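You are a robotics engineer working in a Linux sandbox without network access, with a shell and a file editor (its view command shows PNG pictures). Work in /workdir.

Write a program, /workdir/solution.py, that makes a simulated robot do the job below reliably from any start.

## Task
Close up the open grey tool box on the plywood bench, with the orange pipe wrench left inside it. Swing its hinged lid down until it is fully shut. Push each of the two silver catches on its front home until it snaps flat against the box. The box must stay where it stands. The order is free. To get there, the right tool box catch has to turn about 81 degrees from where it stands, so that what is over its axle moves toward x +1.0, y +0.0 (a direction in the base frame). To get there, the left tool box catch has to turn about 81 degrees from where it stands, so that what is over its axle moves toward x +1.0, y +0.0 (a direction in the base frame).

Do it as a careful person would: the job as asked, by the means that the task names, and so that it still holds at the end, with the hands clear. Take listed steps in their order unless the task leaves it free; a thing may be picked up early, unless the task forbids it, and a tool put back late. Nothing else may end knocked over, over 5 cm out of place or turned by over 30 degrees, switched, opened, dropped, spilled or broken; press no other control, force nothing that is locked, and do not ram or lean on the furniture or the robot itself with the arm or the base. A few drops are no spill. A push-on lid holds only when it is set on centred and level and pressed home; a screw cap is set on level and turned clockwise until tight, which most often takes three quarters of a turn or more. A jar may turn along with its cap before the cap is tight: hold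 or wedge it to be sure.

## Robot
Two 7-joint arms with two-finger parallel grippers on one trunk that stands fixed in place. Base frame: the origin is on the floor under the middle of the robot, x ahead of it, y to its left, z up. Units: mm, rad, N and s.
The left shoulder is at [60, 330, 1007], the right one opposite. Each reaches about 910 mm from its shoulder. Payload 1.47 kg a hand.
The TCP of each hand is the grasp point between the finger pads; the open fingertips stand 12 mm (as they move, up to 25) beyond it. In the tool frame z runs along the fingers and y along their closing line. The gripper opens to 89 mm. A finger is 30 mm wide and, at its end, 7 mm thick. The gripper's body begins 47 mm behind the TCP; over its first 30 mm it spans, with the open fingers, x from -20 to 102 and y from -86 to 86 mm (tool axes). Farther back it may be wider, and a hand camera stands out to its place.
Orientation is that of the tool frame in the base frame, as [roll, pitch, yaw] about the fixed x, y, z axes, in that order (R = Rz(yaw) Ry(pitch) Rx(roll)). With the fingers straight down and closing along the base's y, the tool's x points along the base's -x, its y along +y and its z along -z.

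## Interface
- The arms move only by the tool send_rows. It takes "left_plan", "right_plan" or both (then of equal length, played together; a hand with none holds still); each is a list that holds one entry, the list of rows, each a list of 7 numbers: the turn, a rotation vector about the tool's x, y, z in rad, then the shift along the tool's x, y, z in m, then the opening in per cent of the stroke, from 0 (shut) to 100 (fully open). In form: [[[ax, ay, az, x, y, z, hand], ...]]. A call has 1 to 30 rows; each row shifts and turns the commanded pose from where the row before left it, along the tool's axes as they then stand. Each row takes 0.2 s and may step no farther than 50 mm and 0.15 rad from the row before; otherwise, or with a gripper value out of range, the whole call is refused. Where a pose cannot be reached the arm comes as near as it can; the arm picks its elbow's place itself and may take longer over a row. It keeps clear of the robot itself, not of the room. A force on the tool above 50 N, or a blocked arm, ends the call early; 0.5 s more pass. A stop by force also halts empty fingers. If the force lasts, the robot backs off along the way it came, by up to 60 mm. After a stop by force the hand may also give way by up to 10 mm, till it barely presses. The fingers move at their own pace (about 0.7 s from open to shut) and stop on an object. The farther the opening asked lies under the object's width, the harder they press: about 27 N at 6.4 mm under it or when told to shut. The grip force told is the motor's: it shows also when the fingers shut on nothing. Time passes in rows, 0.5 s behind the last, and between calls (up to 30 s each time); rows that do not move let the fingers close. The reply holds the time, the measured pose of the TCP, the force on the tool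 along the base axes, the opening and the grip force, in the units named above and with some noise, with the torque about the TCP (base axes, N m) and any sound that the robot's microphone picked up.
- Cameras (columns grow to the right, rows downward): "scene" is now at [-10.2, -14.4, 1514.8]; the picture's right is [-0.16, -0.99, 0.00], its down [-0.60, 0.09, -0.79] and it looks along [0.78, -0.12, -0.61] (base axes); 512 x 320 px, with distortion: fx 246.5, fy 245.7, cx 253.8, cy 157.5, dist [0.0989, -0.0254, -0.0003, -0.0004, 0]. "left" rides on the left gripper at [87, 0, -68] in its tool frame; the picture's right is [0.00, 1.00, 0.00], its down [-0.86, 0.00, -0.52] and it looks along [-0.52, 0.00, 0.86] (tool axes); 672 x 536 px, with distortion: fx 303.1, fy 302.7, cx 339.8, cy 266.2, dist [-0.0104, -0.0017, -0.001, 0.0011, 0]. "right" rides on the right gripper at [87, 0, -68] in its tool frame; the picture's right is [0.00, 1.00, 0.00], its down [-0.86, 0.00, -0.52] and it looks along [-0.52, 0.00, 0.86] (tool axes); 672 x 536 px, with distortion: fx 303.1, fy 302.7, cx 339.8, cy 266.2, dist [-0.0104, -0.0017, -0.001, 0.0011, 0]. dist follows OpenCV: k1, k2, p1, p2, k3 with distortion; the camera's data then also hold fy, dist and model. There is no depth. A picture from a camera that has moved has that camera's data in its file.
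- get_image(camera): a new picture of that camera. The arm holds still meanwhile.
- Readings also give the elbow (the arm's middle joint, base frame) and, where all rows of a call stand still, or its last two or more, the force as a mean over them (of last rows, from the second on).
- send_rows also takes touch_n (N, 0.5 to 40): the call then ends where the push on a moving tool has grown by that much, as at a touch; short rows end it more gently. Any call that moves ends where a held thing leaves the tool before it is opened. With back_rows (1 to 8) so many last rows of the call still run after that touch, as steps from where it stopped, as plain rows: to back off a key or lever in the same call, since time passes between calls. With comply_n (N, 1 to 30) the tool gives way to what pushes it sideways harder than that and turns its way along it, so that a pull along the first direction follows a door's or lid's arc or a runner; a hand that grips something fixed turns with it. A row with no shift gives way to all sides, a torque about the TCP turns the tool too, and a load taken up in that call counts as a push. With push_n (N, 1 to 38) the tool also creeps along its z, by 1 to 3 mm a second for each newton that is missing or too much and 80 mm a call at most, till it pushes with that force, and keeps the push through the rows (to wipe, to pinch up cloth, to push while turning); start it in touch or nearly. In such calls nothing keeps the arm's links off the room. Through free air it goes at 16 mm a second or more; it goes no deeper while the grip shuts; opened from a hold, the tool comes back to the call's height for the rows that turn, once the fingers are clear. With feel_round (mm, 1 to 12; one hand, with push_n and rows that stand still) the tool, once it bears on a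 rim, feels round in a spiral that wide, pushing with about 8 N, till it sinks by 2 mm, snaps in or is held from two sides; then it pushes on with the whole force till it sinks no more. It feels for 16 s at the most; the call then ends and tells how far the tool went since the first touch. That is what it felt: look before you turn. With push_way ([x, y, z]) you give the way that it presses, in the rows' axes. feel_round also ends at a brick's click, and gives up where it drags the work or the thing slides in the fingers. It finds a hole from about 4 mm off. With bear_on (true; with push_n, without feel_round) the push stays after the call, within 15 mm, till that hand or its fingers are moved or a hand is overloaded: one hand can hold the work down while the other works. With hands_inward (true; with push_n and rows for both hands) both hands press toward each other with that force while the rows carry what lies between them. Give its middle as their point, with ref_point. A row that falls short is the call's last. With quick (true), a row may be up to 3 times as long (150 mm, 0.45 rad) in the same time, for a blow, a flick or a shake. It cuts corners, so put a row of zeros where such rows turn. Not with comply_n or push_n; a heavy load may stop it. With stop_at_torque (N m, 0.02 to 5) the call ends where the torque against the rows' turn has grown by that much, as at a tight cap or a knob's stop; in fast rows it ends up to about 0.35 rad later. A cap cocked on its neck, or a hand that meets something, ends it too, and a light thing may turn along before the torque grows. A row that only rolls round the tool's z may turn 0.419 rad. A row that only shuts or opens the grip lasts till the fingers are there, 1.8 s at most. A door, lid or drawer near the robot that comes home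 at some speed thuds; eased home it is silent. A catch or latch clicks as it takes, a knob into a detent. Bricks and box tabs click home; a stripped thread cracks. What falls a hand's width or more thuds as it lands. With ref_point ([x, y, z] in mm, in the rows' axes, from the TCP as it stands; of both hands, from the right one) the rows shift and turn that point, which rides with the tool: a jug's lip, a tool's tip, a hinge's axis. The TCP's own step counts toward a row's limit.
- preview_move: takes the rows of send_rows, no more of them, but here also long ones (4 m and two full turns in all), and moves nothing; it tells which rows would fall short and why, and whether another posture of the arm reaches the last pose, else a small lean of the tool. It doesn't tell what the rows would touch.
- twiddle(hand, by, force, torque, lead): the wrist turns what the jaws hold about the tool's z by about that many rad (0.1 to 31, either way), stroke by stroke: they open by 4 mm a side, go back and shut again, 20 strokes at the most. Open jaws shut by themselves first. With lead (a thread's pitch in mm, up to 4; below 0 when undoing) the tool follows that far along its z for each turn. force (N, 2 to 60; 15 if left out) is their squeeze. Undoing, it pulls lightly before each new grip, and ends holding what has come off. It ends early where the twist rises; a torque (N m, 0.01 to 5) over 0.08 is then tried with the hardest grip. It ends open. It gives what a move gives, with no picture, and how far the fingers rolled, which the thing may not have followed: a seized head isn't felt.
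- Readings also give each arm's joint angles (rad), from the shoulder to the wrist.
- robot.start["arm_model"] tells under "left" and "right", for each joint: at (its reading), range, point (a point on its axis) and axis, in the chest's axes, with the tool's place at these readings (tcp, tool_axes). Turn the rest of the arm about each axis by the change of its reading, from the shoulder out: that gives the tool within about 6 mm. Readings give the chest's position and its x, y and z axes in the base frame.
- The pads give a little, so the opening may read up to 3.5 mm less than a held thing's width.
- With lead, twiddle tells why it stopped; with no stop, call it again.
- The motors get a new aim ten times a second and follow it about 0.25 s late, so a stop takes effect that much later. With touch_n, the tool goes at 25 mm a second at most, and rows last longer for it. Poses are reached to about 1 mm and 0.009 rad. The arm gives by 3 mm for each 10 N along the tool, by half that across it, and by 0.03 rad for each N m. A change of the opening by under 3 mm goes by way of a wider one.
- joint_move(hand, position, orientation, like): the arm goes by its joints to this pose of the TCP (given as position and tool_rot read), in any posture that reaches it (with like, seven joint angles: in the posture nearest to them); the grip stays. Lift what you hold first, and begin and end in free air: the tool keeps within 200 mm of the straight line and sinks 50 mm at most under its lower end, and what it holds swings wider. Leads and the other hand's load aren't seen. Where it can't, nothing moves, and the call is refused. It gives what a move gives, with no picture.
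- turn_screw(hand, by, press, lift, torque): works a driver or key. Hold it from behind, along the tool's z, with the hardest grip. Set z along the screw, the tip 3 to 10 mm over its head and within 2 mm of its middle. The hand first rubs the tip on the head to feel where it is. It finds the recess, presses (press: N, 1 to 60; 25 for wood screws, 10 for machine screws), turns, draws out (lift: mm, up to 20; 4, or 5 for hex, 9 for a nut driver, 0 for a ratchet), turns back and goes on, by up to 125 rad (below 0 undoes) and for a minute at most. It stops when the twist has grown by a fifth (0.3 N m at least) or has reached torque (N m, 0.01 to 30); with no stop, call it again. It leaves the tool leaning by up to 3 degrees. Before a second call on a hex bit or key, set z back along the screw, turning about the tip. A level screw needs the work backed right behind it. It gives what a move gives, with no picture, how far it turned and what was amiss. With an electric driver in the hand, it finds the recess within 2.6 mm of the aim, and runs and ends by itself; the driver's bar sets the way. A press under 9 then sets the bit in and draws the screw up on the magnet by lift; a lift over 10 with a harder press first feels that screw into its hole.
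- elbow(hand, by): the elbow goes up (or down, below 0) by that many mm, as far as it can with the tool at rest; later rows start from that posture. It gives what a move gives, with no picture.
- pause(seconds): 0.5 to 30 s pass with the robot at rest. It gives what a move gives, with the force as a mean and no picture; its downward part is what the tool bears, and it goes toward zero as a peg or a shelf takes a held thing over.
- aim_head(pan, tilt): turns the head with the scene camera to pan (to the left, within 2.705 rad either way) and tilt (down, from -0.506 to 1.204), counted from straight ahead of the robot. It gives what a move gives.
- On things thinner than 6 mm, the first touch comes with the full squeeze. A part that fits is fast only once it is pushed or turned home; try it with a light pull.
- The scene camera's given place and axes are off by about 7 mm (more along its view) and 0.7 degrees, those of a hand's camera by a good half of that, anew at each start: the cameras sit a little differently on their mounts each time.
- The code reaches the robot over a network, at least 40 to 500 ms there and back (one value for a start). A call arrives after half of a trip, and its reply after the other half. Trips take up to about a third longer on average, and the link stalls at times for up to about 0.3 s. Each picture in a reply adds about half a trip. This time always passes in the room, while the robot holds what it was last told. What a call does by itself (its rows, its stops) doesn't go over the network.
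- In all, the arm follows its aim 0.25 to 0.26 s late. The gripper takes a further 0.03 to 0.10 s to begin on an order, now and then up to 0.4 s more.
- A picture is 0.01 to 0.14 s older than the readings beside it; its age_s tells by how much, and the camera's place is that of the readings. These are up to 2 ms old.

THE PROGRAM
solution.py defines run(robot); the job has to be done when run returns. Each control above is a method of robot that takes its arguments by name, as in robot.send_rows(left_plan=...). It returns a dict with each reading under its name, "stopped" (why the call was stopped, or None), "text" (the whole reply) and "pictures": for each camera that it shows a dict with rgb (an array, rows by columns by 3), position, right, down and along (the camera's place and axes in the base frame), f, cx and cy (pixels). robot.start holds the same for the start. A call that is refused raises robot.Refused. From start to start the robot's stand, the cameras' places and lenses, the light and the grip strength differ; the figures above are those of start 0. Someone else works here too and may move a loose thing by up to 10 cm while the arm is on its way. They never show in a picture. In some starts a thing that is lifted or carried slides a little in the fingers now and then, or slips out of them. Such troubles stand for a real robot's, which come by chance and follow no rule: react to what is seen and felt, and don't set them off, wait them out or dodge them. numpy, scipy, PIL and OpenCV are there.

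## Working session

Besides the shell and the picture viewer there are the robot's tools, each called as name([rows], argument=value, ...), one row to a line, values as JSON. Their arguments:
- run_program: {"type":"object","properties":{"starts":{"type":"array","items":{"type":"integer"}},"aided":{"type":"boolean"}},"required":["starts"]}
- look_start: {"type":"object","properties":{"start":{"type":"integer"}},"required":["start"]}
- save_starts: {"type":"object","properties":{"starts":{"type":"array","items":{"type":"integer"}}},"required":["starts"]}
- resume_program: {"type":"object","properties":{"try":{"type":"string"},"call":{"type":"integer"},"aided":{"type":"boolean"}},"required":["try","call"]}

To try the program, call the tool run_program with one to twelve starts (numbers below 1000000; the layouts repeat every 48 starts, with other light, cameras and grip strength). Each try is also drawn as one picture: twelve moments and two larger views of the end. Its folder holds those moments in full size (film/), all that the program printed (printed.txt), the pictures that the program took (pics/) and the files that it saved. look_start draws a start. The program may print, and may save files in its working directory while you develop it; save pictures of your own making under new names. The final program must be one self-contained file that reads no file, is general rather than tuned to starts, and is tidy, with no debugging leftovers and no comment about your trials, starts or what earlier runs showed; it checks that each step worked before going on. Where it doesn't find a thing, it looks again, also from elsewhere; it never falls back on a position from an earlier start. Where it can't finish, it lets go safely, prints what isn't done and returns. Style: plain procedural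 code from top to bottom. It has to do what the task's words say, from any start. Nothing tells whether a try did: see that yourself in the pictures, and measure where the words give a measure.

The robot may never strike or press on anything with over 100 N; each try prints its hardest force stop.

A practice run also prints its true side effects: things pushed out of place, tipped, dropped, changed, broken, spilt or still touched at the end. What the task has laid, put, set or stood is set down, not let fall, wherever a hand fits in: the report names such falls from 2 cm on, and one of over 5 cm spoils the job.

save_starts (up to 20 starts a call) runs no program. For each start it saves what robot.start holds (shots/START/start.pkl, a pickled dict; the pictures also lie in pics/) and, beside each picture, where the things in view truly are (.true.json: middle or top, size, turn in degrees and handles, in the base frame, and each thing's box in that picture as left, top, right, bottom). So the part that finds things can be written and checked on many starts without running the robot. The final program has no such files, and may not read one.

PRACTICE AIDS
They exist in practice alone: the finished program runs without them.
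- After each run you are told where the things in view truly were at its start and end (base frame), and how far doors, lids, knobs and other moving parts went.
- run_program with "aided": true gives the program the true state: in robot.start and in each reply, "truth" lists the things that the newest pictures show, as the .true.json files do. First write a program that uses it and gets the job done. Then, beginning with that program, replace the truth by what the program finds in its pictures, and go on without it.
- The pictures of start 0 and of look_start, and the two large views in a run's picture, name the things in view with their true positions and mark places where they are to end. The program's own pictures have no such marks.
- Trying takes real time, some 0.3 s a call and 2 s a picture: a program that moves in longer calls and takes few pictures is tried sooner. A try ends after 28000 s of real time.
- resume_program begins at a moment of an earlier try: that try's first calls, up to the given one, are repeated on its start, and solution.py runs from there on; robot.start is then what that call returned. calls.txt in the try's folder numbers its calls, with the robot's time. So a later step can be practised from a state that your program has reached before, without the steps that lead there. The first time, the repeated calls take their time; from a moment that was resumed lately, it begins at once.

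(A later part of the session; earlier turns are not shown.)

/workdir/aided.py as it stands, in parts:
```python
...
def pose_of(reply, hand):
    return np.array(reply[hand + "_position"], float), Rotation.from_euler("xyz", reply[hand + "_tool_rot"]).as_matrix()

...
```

View /workdir/m1.png

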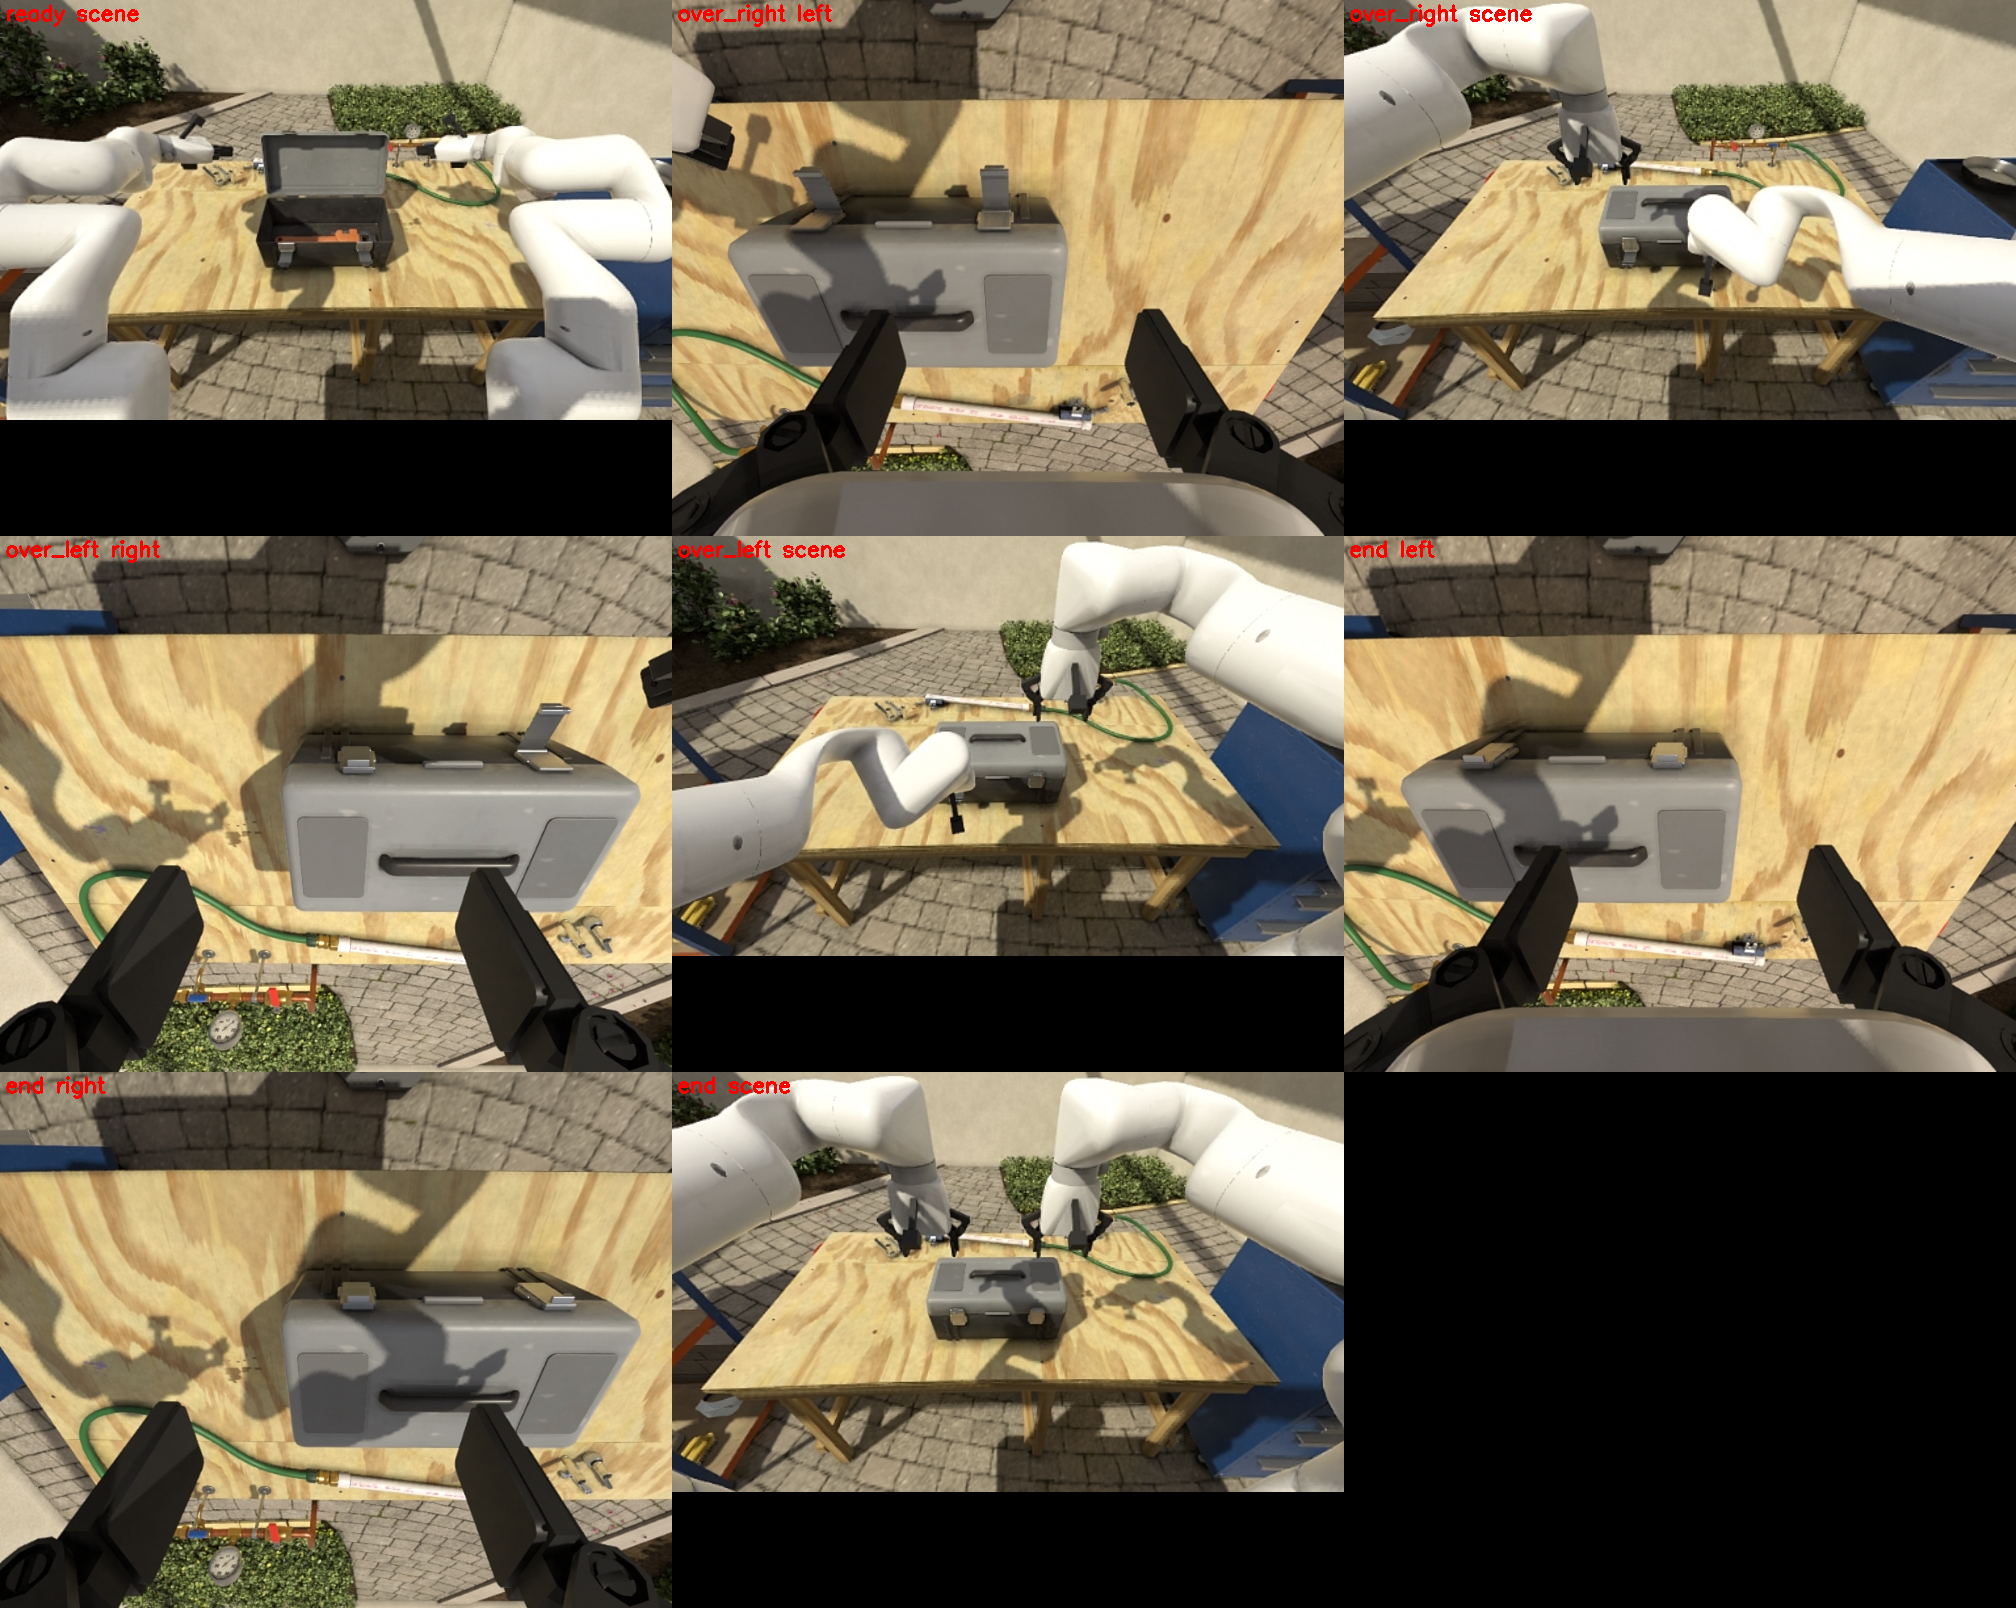

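View /workdir/m2.png

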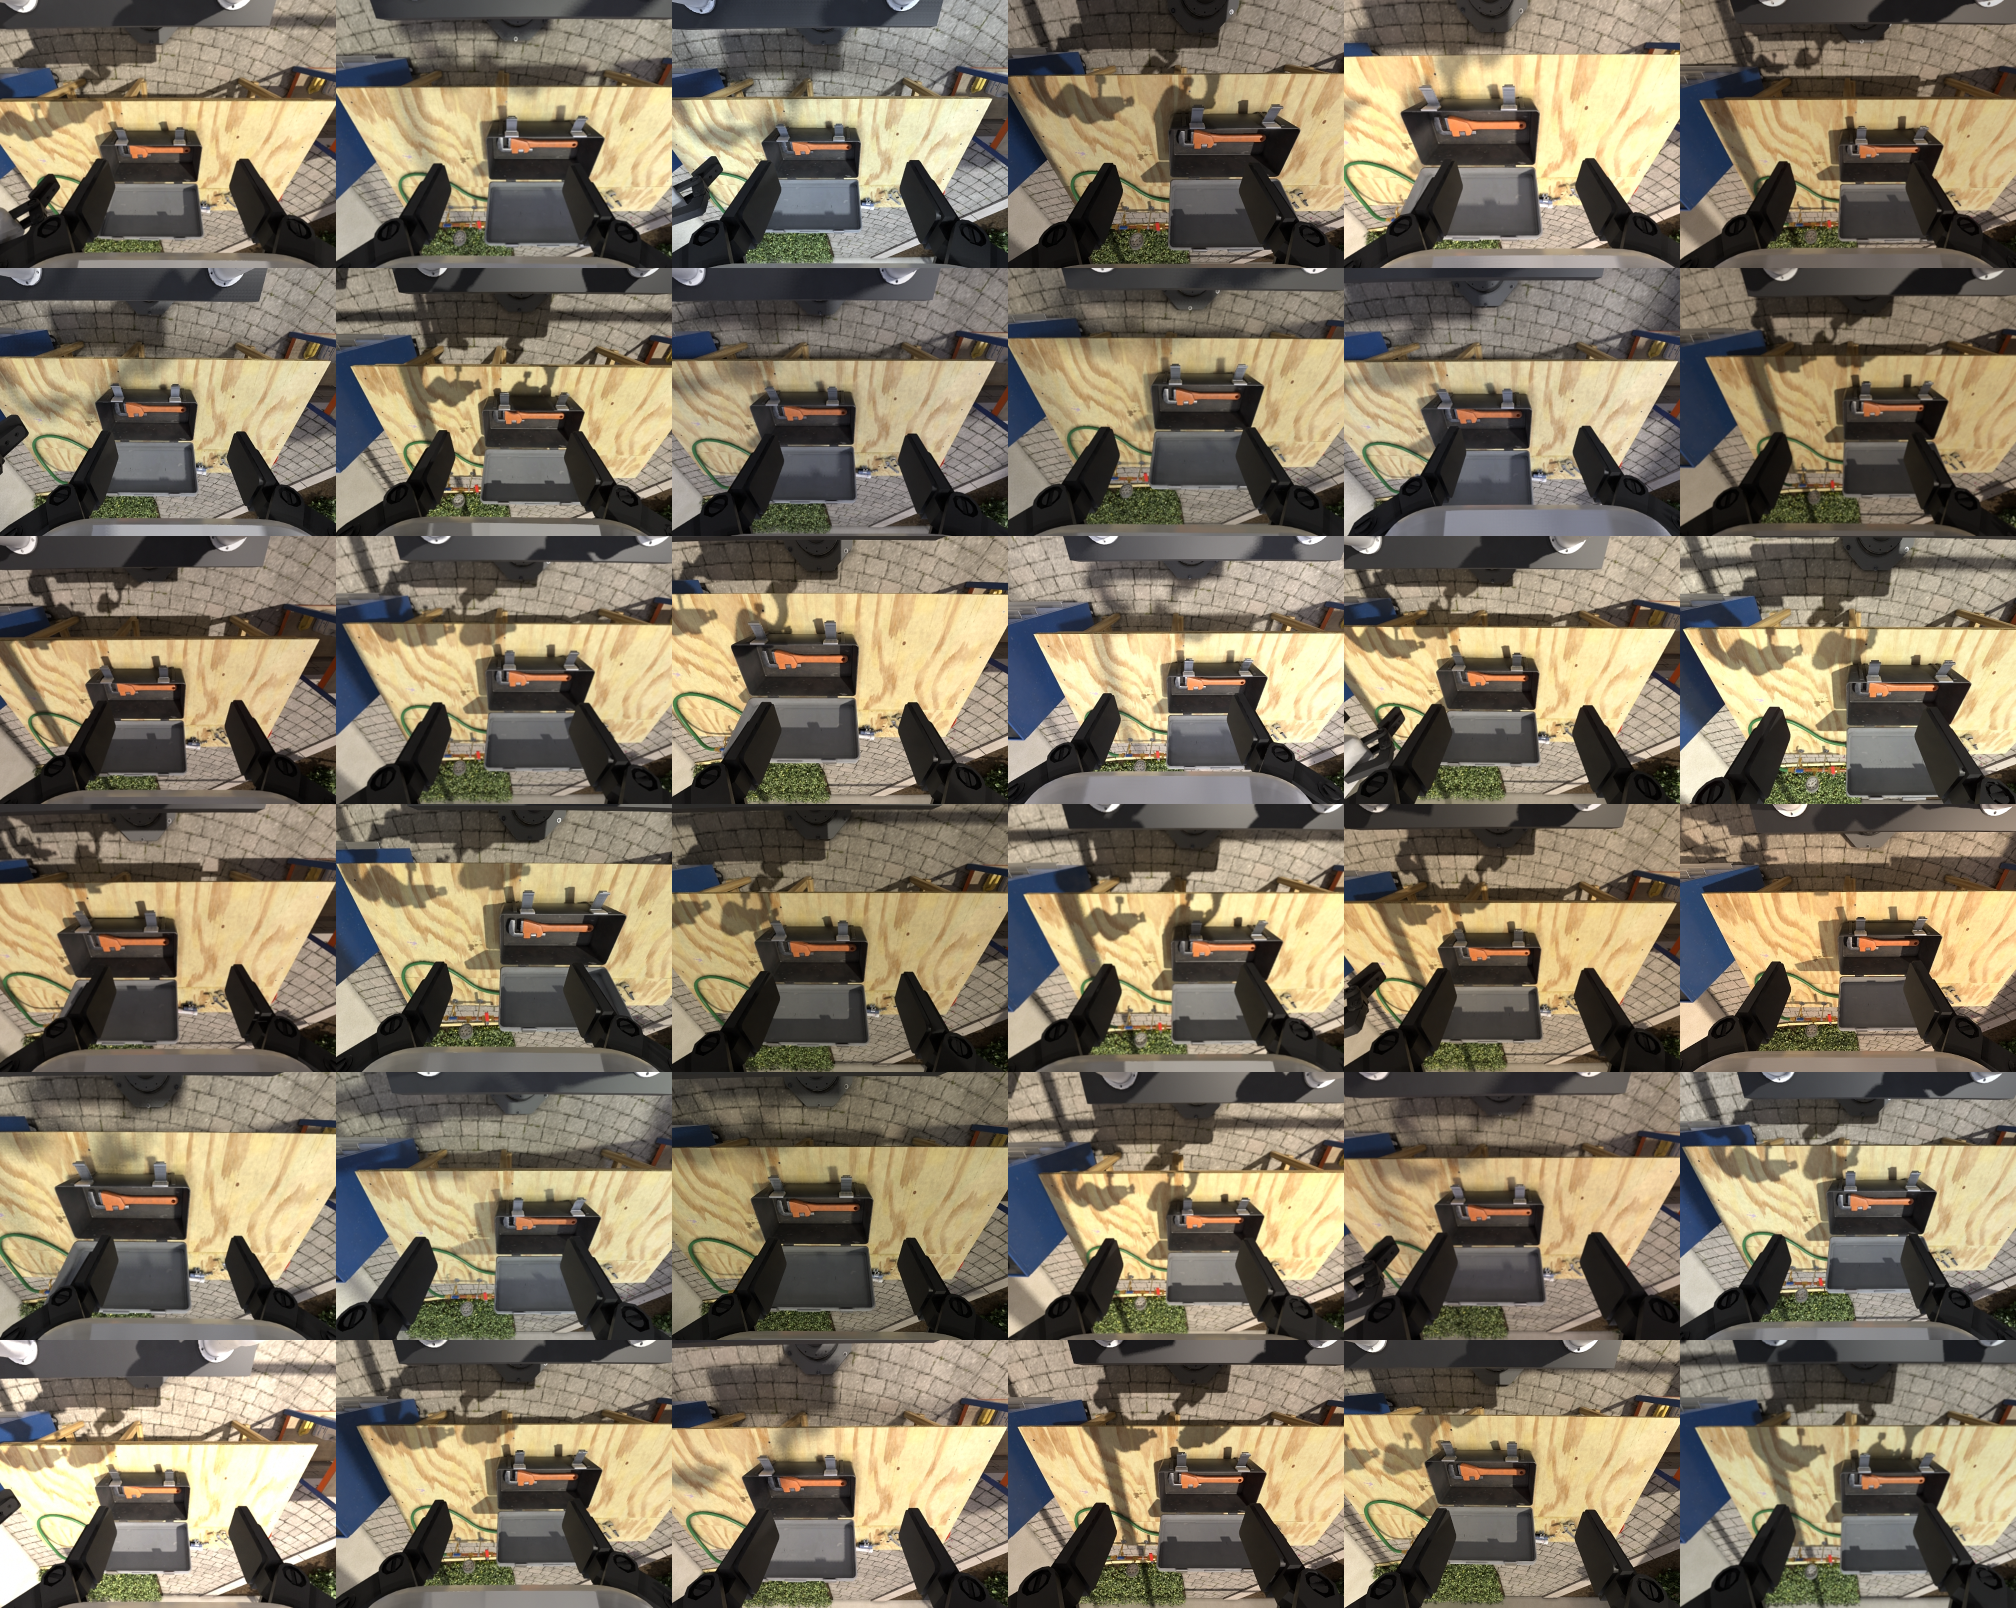

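```bash
cd /workdir && cat > data.py <<'EOF'
import pickle,glob,json,numpy as np
from scipy.spatial.transform import Rotation
def tbox(truth):
    T={t['name']:t for t in truth}
    l=T['tool box lid']; yaw=np.degrees(np.arctan2(-l['axis'][0],l['axis'][1]))
    R=Rotation.from_euler('z',yaw,degrees=True).as_matrix()
    g=lambda n:T[n]['now'] if n in T else None
    return np.r_[np.array(l['pivot'])-R@[106,0,124],yaw], l['now'], {'left':g('left tool box catch'),'right':g('right tool box catch')}
def starts():
    for s in range(36):
        st=pickle.load(open(f'shots/{s}/start.pkl','rb'))
        tr=sum((json.load(open(f))['things'] for f in glob.glob(f'shots/{s}/pics/*.true.json')),[])
        yield dict(name=f's{s}',tag='start',pics=st['pictures'],reply=st,truth=tbox(tr))
def logs(tags=None,pat='runs/*/log.pkl'):
    for f in sorted(glob.glob(pat)):
        for e in pickle.load(open(f,'rb')):
            if tags and e['tag'] not in tags: continue
            try: t=tbox(e['truth'])
            except Exception: continue
            yield dict(name=f.split('/')[1],tag=e['tag'],pics=e['pics'],reply=e.get('reply'),truth=t)
EOF
python - <<'EOF'
from data import *
import cv2
for e in logs(): print(e['name'],e['tag'],list(e['pics']),e['truth'][0].round(1),e['truth'][1:]) if e['name']<'011_start101' else 0
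L={(e['name'],e['tag']):e for e in logs()}
def z(k,c,x0,y0,w=380,h=240,s=2.6):
    return cv2.resize(L[k]['pics'][c]['rgb'][y0:y0+h,x0:x0+w,::-1],None,fx=s,fy=s,interpolation=cv2.INTER_CUBIC)
a=[z(('011_start103','open'),'right',270,150),z(('011_start103','shut'),'right',270,150),z(('011_start104','open'),'left',30,150),z(('011_start104','shut'),'left',30,150),z(('011_start102','end'),'right',270,150),z(('011_start105','end'),'left',30,150)]
cv2.imwrite('m.png',np.vstack([np.hstack(a[i:i+2]) for i in (0,2,4)]))
EOF
```

```text
007_start9 open ['left', 'right', 'scene'] [550.  10. 760.  -0.] (105.0, {'left': 72.7, 'right': 72.7})
008_start9 open ['left', 'right', 'scene'] [550.  10. 760.  -0.] (105.0, {'left': 72.7, 'right': 72.7})
008_start9 ready ['left', 'scene'] [550.  10. 760.  -0.] (105.0, {'left': 72.7, 'right': 72.7})
008_start9 shut ['left', 'right', 'scene'] [521.1 -82.8 760.   -2.3] (-0.0, {'left': 73.4, 'right': 73.4})
008_start9 over_right ['left', 'scene'] [521.1 -82.8 760.   -2.3] (-0.0, {'left': 73.4, 'right': 73.4})
008_start9 over_left ['right', 'scene'] [521.1 -82.8 760.   -2.3] (-0.0, {'left': 73.6, 'right': 0.1})
008_start9 end ['left', 'right', 'scene'] [521.1 -82.8 760.   -2.3] (-0.0, {'left': 0.1, 'right': 0.0})
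010_start2 open ['left', 'right', 'scene'] [650.  10. 760.  -0.] (105.0, {'left': 72.7, 'right': 72.7})
010_start2 ready ['left', 'right', 'scene'] [650.  10. 760.  -0.] (105.0, {'left': 72.7, 'right': 72.7})
010_start2 shut ['left', 'right', 'scene'] [650.  10. 760.  -0.] (-0.0, {'left': 73.0, 'right': 73.0})
010_start2 over_right ['left', 'scene'] [650.  10. 760.  -0.] (-0.0, {'left': 73.0, 'right': 73.0})
010_start2 over_left ['right', 'scene'] [650.  10. 760.  -0.] (-0.0, {'left': 73.2, 'right': 0.1})
010_start2 end ['left', 'right', 'scene'] [650.  10. 760.  -0.] (-0.0, {'left': 0.1, 'right': 0.0})
011_start100 start ['scene', 'right', 'left'] [550.  10. 760.  -0.] (105.0, {'left': 72.7, 'right': 72.7})
011_start100 open ['left', 'right', 'scene'] [550.  10. 760.  -0.] (105.0, {'left': 72.7, 'right': 72.7})
011_start100 ready ['scene'] [550.  10. 760.  -0.] (105.0, {'left': 72.7, 'right': 72.7})
011_start100 shut ['left', 'right', 'scene'] [550.  10. 760.  -0.] (-0.0, {'left': 73.0, 'right': 73.0})
011_start100 over_right ['left', 'scene'] [550.  10. 760.  -0.] (-0.0, {'left': 73.0, 'right': 73.0})
011_start100 over_left ['right', 'scene'] [550.  10. 760.  -0.] (-0.0, {'left': 73.2, 'right': 0.1})
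011_start100 end ['left', 'right', 'scene'] [550.  10. 760.  -0.] (-0.0, {'left': 0.1, 'right': 0.0})
```

View /workdir/m.png

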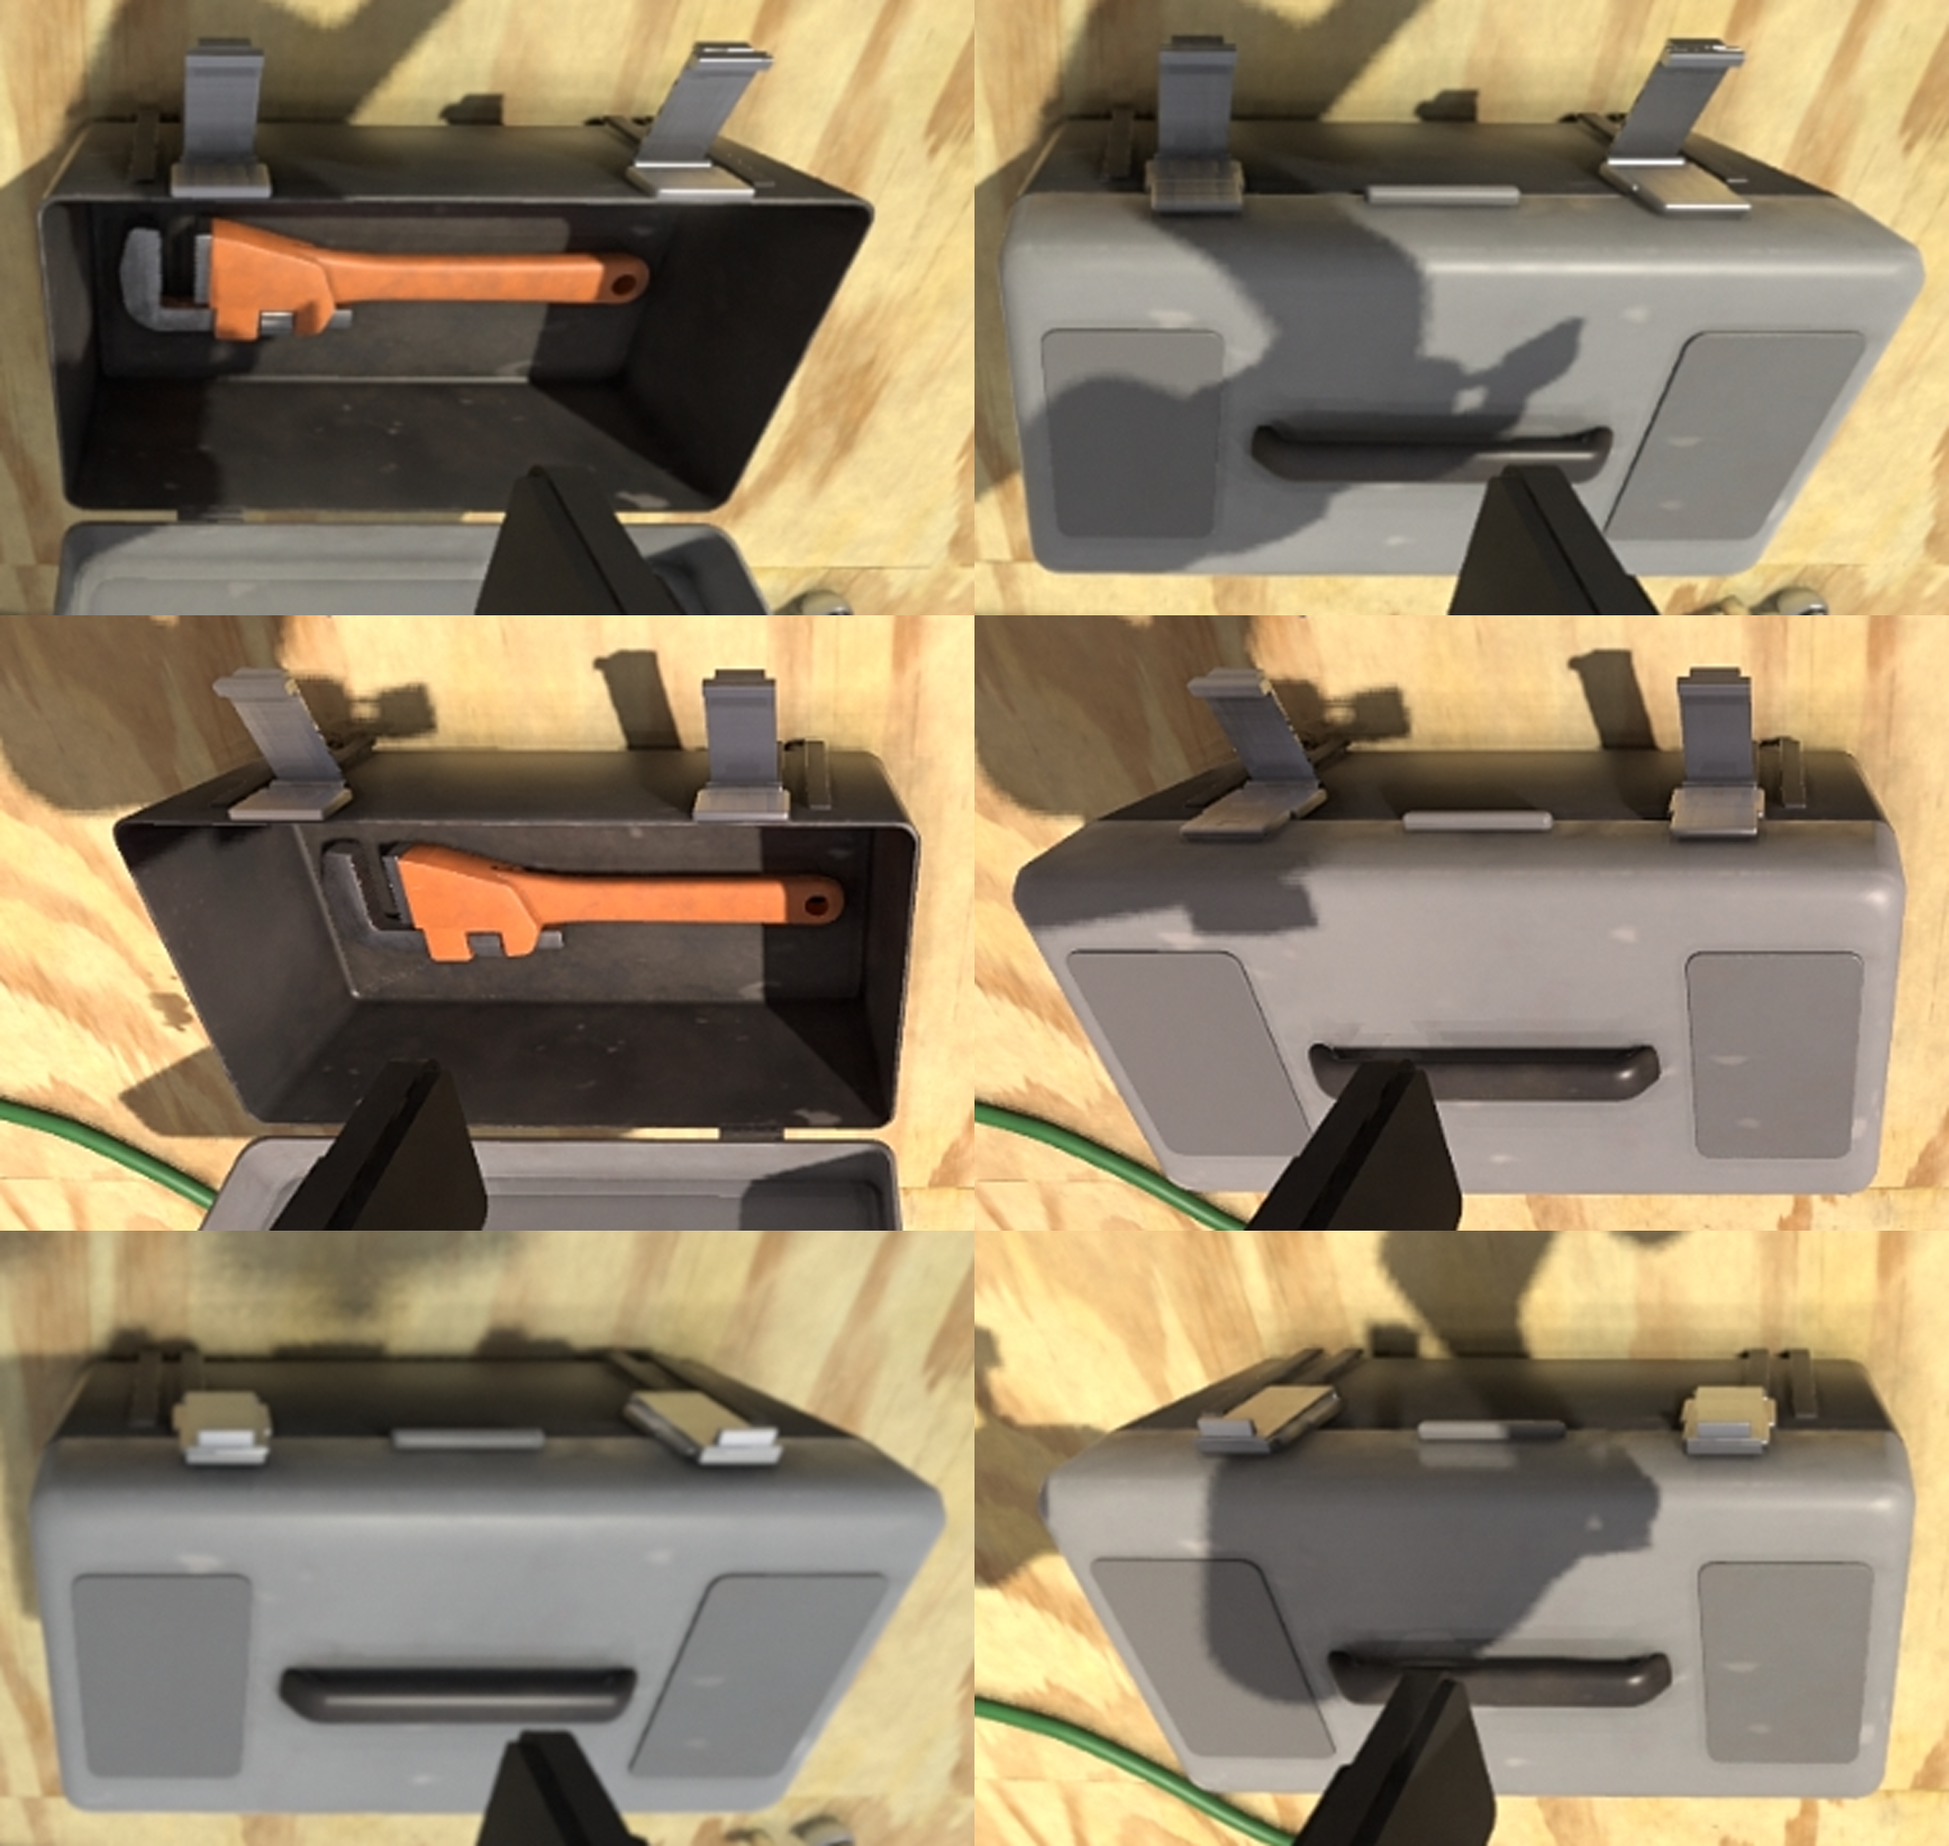

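```bash
cd /workdir && cat > vis.py <<'EOF'
import cv2
import numpy as np
from scipy.optimize import least_squares
from scipy.spatial.transform import Rotation

HINGE = np.array([106.0, 0.0, 124.0])
HALF_LENGTH = 200.0
HALF_WIDTH = 100.0
RIM = 123.0
LID_HEIGHT = 52.0
CORNER = 12.0
SIDE = {"left": 1, "right": -1}
CATCH_AXLE = {hand: np.array([-107.5, 112.0 * side, 92.0]) for hand, side in SIDE.items()}

def turn(axis, degrees):
    return Rotation.from_euler(axis, degrees, degrees=True).as_matrix()

def in_base(box, points):
    return box[:3] + np.asarray(points, float) @ turn("z", box[3]).T

def project(picture, points):
    offset = points - picture["position"]
    depth = np.maximum(offset @ picture["along"], 1.0)
    x, y = (np.clip(offset @ picture[axis] / depth, -1.6, 1.6) for axis in ("right", "down"))
    k1, k2, p1, p2, k3 = picture["dist"]
    r2 = x * x + y * y
    gain = 1 + r2 * (k1 + r2 * (k2 + r2 * k3))
    u = picture["f"] * (x * gain + 2 * p1 * x * y + p2 * (r2 + 2 * x * x)) + picture["cx"]
    v = picture["fy"] * (y * gain + p1 * (r2 + 2 * y * y) + 2 * p2 * x * y) + picture["cy"]
    return np.stack([u, v], axis=-1)

def sample(image, pixels):
    flat = pixels.reshape(-1, pixels.shape[-2], 2).astype(np.float32)
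    return cv2.remap(image, flat, None, cv2.INTER_LINEAR, borderMode=cv2.BORDER_REPLICATE).reshape(pixels.shape[:-1])

def with_maps(picture):
    red, green, blue = cv2.split(cv2.GaussianBlur(picture["rgb"].astype(np.float32), (0, 0), 0.7))
    return {**picture, "wood": np.log(np.maximum(red + green - 1.5 * blue, 0) + 25)}

def ring(z, inset=0.0):
    angles = np.radians(np.linspace(0, 90, 4))
    quarter = [HALF_WIDTH - CORNER, HALF_LENGTH - CORNER] + (CORNER - inset) * np.c_[np.cos(angles), np.sin(angles)]
    return np.array([[sx * x, sy * y, z] for x, y in quarter for sx in (1, -1) for sy in (1, -1)])

def model():
    body = np.vstack([ring(0), ring(RIM)])
    top = HINGE[2] + LID_HEIGHT
    lid = np.vstack([ring(HINGE[2]), ring(top - 12), ring(top - 3.5, 3.5), ring(top, 11)])
    return body, lid
BODY, LID = model()

def outline(picture, box, corners, spacing=7.0):
    hull = corners[cv2.convexHull(project({**picture, 'dist': [0]*5}, in_base(box, corners)).astype(np.float32), returnPoints=False)[:, 0]]
    closed = np.vstack([hull, hull[:1]])
    run = np.r_[0, np.cumsum(np.linalg.norm(np.diff(closed, axis=0), axis=1))]
    at = np.arange(0, run[-1], spacing)
    points, ahead = (np.column_stack([np.interp(at + d, run, c) for c in closed.T]) for d in (0, 0.5))
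    pixels = project(picture, in_base(box, points))
    tangent = project(picture, in_base(box, ahead)) - pixels
    normals = tangent[:, ::-1] * [1, -1] / (np.linalg.norm(tangent, axis=1, keepdims=True) + 1e-9)
    return points, pixels, normals

def edges(picture, pixels, normals, reach):
    offsets = np.arange(-reach, reach + 0.1, 0.5)
    line = pixels[:, None] + normals[:, None] * offsets[:, None]
    rise = sample(picture["wood"], line + 1.5 * normals[:, None]) - sample(picture["wood"], line - 1.5 * normals[:, None])
    best = np.argmax(rise * np.exp(-0.5 * (offsets / reach) ** 2), axis=1)
    return offsets[best], rise[np.arange(len(best)), best]

def remounted(picture, error):
    spin = Rotation.from_rotvec(np.radians(error[3:])).as_matrix()
    return {**picture, "position": picture["position"] + error[:3], **{axis: spin @ picture[axis] for axis in ("right", "down", "along")}}

MOUNT = {"left": [3.0] * 3 + [0.3] * 3, "right": [3.0] * 3 + [0.3] * 3, "scene": [6.0] * 3 + [0.6] * 3}

def fit(pictures, box, corners, reaches=(14, 9, 5, 3, 2)):
    names = list(pictures)
    spread = np.array([MOUNT[name] for name in names])
    state = np.r_[box, np.zeros(spread.size)]
    def views(state):
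        return [remounted(pictures[name], error) for name, error in zip(names, state[4:].reshape(-1, 6) * spread)]
    for reach in reaches:
        found = []; tot = []
        for view in views(state):
            points, pixels, normals = outline(view, state[:4], corners)
            offset, rise = edges(view, pixels, normals, reach)
            good = rise > 0.2
            found.append((points[good], (pixels + normals * offset[:, None])[good], normals[good]))
            tot.append(np.mean(good & (abs(offset) < 1.1)))
        def misses(state):
            gaps = np.concatenate([np.sum((project(view, in_base(state[:4], points)) - seen) * normals, axis=1)
                    for view, (points, seen, normals) in zip(views(state), found)])
            s = reach / 4
            return np.r_[np.sign(gaps) * s * np.sqrt(np.log1p((gaps / s) ** 2)) / (reach/1.5), state[4:]]
        state = least_squares(misses, state, max_nfev=8, diff_step=None).x
    return state[:4], dict(zip(names, views(state))), np.array(tot), found
EOF
cat > tv1.py <<'EOF'
import time,sys
from data import *
from vis import *
import vis
def draw(views,box,corners,fn,found=None):
    ims=[]
    for k,(n,v) in enumerate(views.items()):
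        px=outline(v,box,corners,3)[1]
        x0,y0=np.maximum(px.min(0)-25,0).astype(int); s=2.6 if n!='scene' else 5.2
        w,h=(380,260) if n!='scene' else (190,130)
        im=cv2.copyMakeBorder(v['rgb'][:,:,::-1],0,400,0,400,0)[y0:y0+h,x0:x0+w]
        im=cv2.resize(im,(988,676),interpolation=cv2.INTER_CUBIC)
        for p in (px-[x0,y0]+.5)*s: cv2.circle(im,tuple(p.astype(int)),1,(0,0,255),-1)
        if found:
            for p in (found[k][1]-[x0,y0]+.5)*s: cv2.circle(im,tuple(p.astype(int)),1,(255,255,0),-1)
        ims.append(im)
    return ims
if __name__=='__main__':
    rng=np.random.default_rng(0); out=[]
    for e in logs(['open','shut','end']):
        b,la,_=e['truth']; corners=BODY if la>50 else np.vstack([BODY,LID])
        pics={c:with_maps(p) for c,p in e['pics'].items() if c!='scene'}
        t=time.time()
        est,views,q,found=fit(pics,b+rng.normal(0,[8,8,10,2]),corners)
        print(e['name'],e['tag'],(est-b).round(1),q.round(2),round(time.time()-t,2))
        if (e['name'],e['tag']) in [('011_start103','open'),('011_start103','shut'),('011_start104','shut')]: out+=draw(views,est,corners,'',found)
    cv2.imwrite('m.png',np.vstack([np.hstack(out[i:i+2]) for i in (0,2,4)]))
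EOF
python tv1.py
```

```text
007_start9 open [-2.7 -1.9 -2.8 -0.2] [0.75 0.69] 0.51
008_start9 open [-2.5 -1.9 -2.9 -0.3] [0.75 0.69] 0.54
008_start9 shut [-1.4 -2.4  0.7  0.1] [0.5 0.6] 0.58
008_start9 end [-2.5 -1.2  1.7 -0. ] [0.67 0.69] 0.59
010_start2 open [ 1.  -2.4 -2.1 -0.1] [0.7  0.71] 0.59
010_start2 shut [-0.2 -2.1  2.1  0. ] [0.65 0.7 ] 0.55
010_start2 end [-0.8 -1.6  2.3 -0.1] [0.74 0.77] 0.49
011_start100 open [ 4.5  1.6 -3.4 -0.2] [0.71 0.59] 0.52
011_start100 shut [4.3 0.9 0.3 0.1] [0.61 0.56] 0.62
011_start100 end [4.2 0.6 0.4 0.1] [0.51 0.58] 0.57
011_start101 open [ 0.2 -2.2 -4.1 -0. ] [0.71 0.66] 0.57
011_start101 shut [-1.3 -2.4  0.6  0. ] [0.67 0.66] 0.56
011_start101 end [-1.3 -1.6  0.8 -0. ] [0.74 0.73] 0.58
011_start102 open [ 4.4 -2.6 -0.2 -0.2] [0.58 0.61] 0.62
011_start102 shut [ 4.7 -2.3  5.8  0.2] [0.53 0.61] 0.64
011_start102 end [ 0.4 -1.3  8.   0. ] [0.6  0.65] 0.6
011_start103 open [-0.4 -3.1 -3.1  0.1] [0.66 0.67] 0.63
011_start103 shut [-1.7 -2.7  1.5  0.2] [0.63 0.63] 0.63
011_start103 end [-2.1 -2.9  1.8  0.1] [0.62 0.68] 0.58
011_start104 open [ 5.4 -5.5 -3.3 -0.2] [0.73 0.71] 0.62
011_start104 shut [ 4.3 -4.4  1.1 -0.2] [0.66 0.71] 0.59
011_start104 end [ 4.5 -4.9  1.4 -0.1] [0.66 0.71] 0.57
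011_start105 open [ 3.6 -2.2 -3.9 -0.2] [0.7  0.68] 0.6
011_start105 shut [ 2.5 -2.   0.6 -0.1] [0.66 0.63] 0.59
011_start105 end [ 2.2 -1.8  0.9 -0.1] [0.72 0.7 ] 0.63
```

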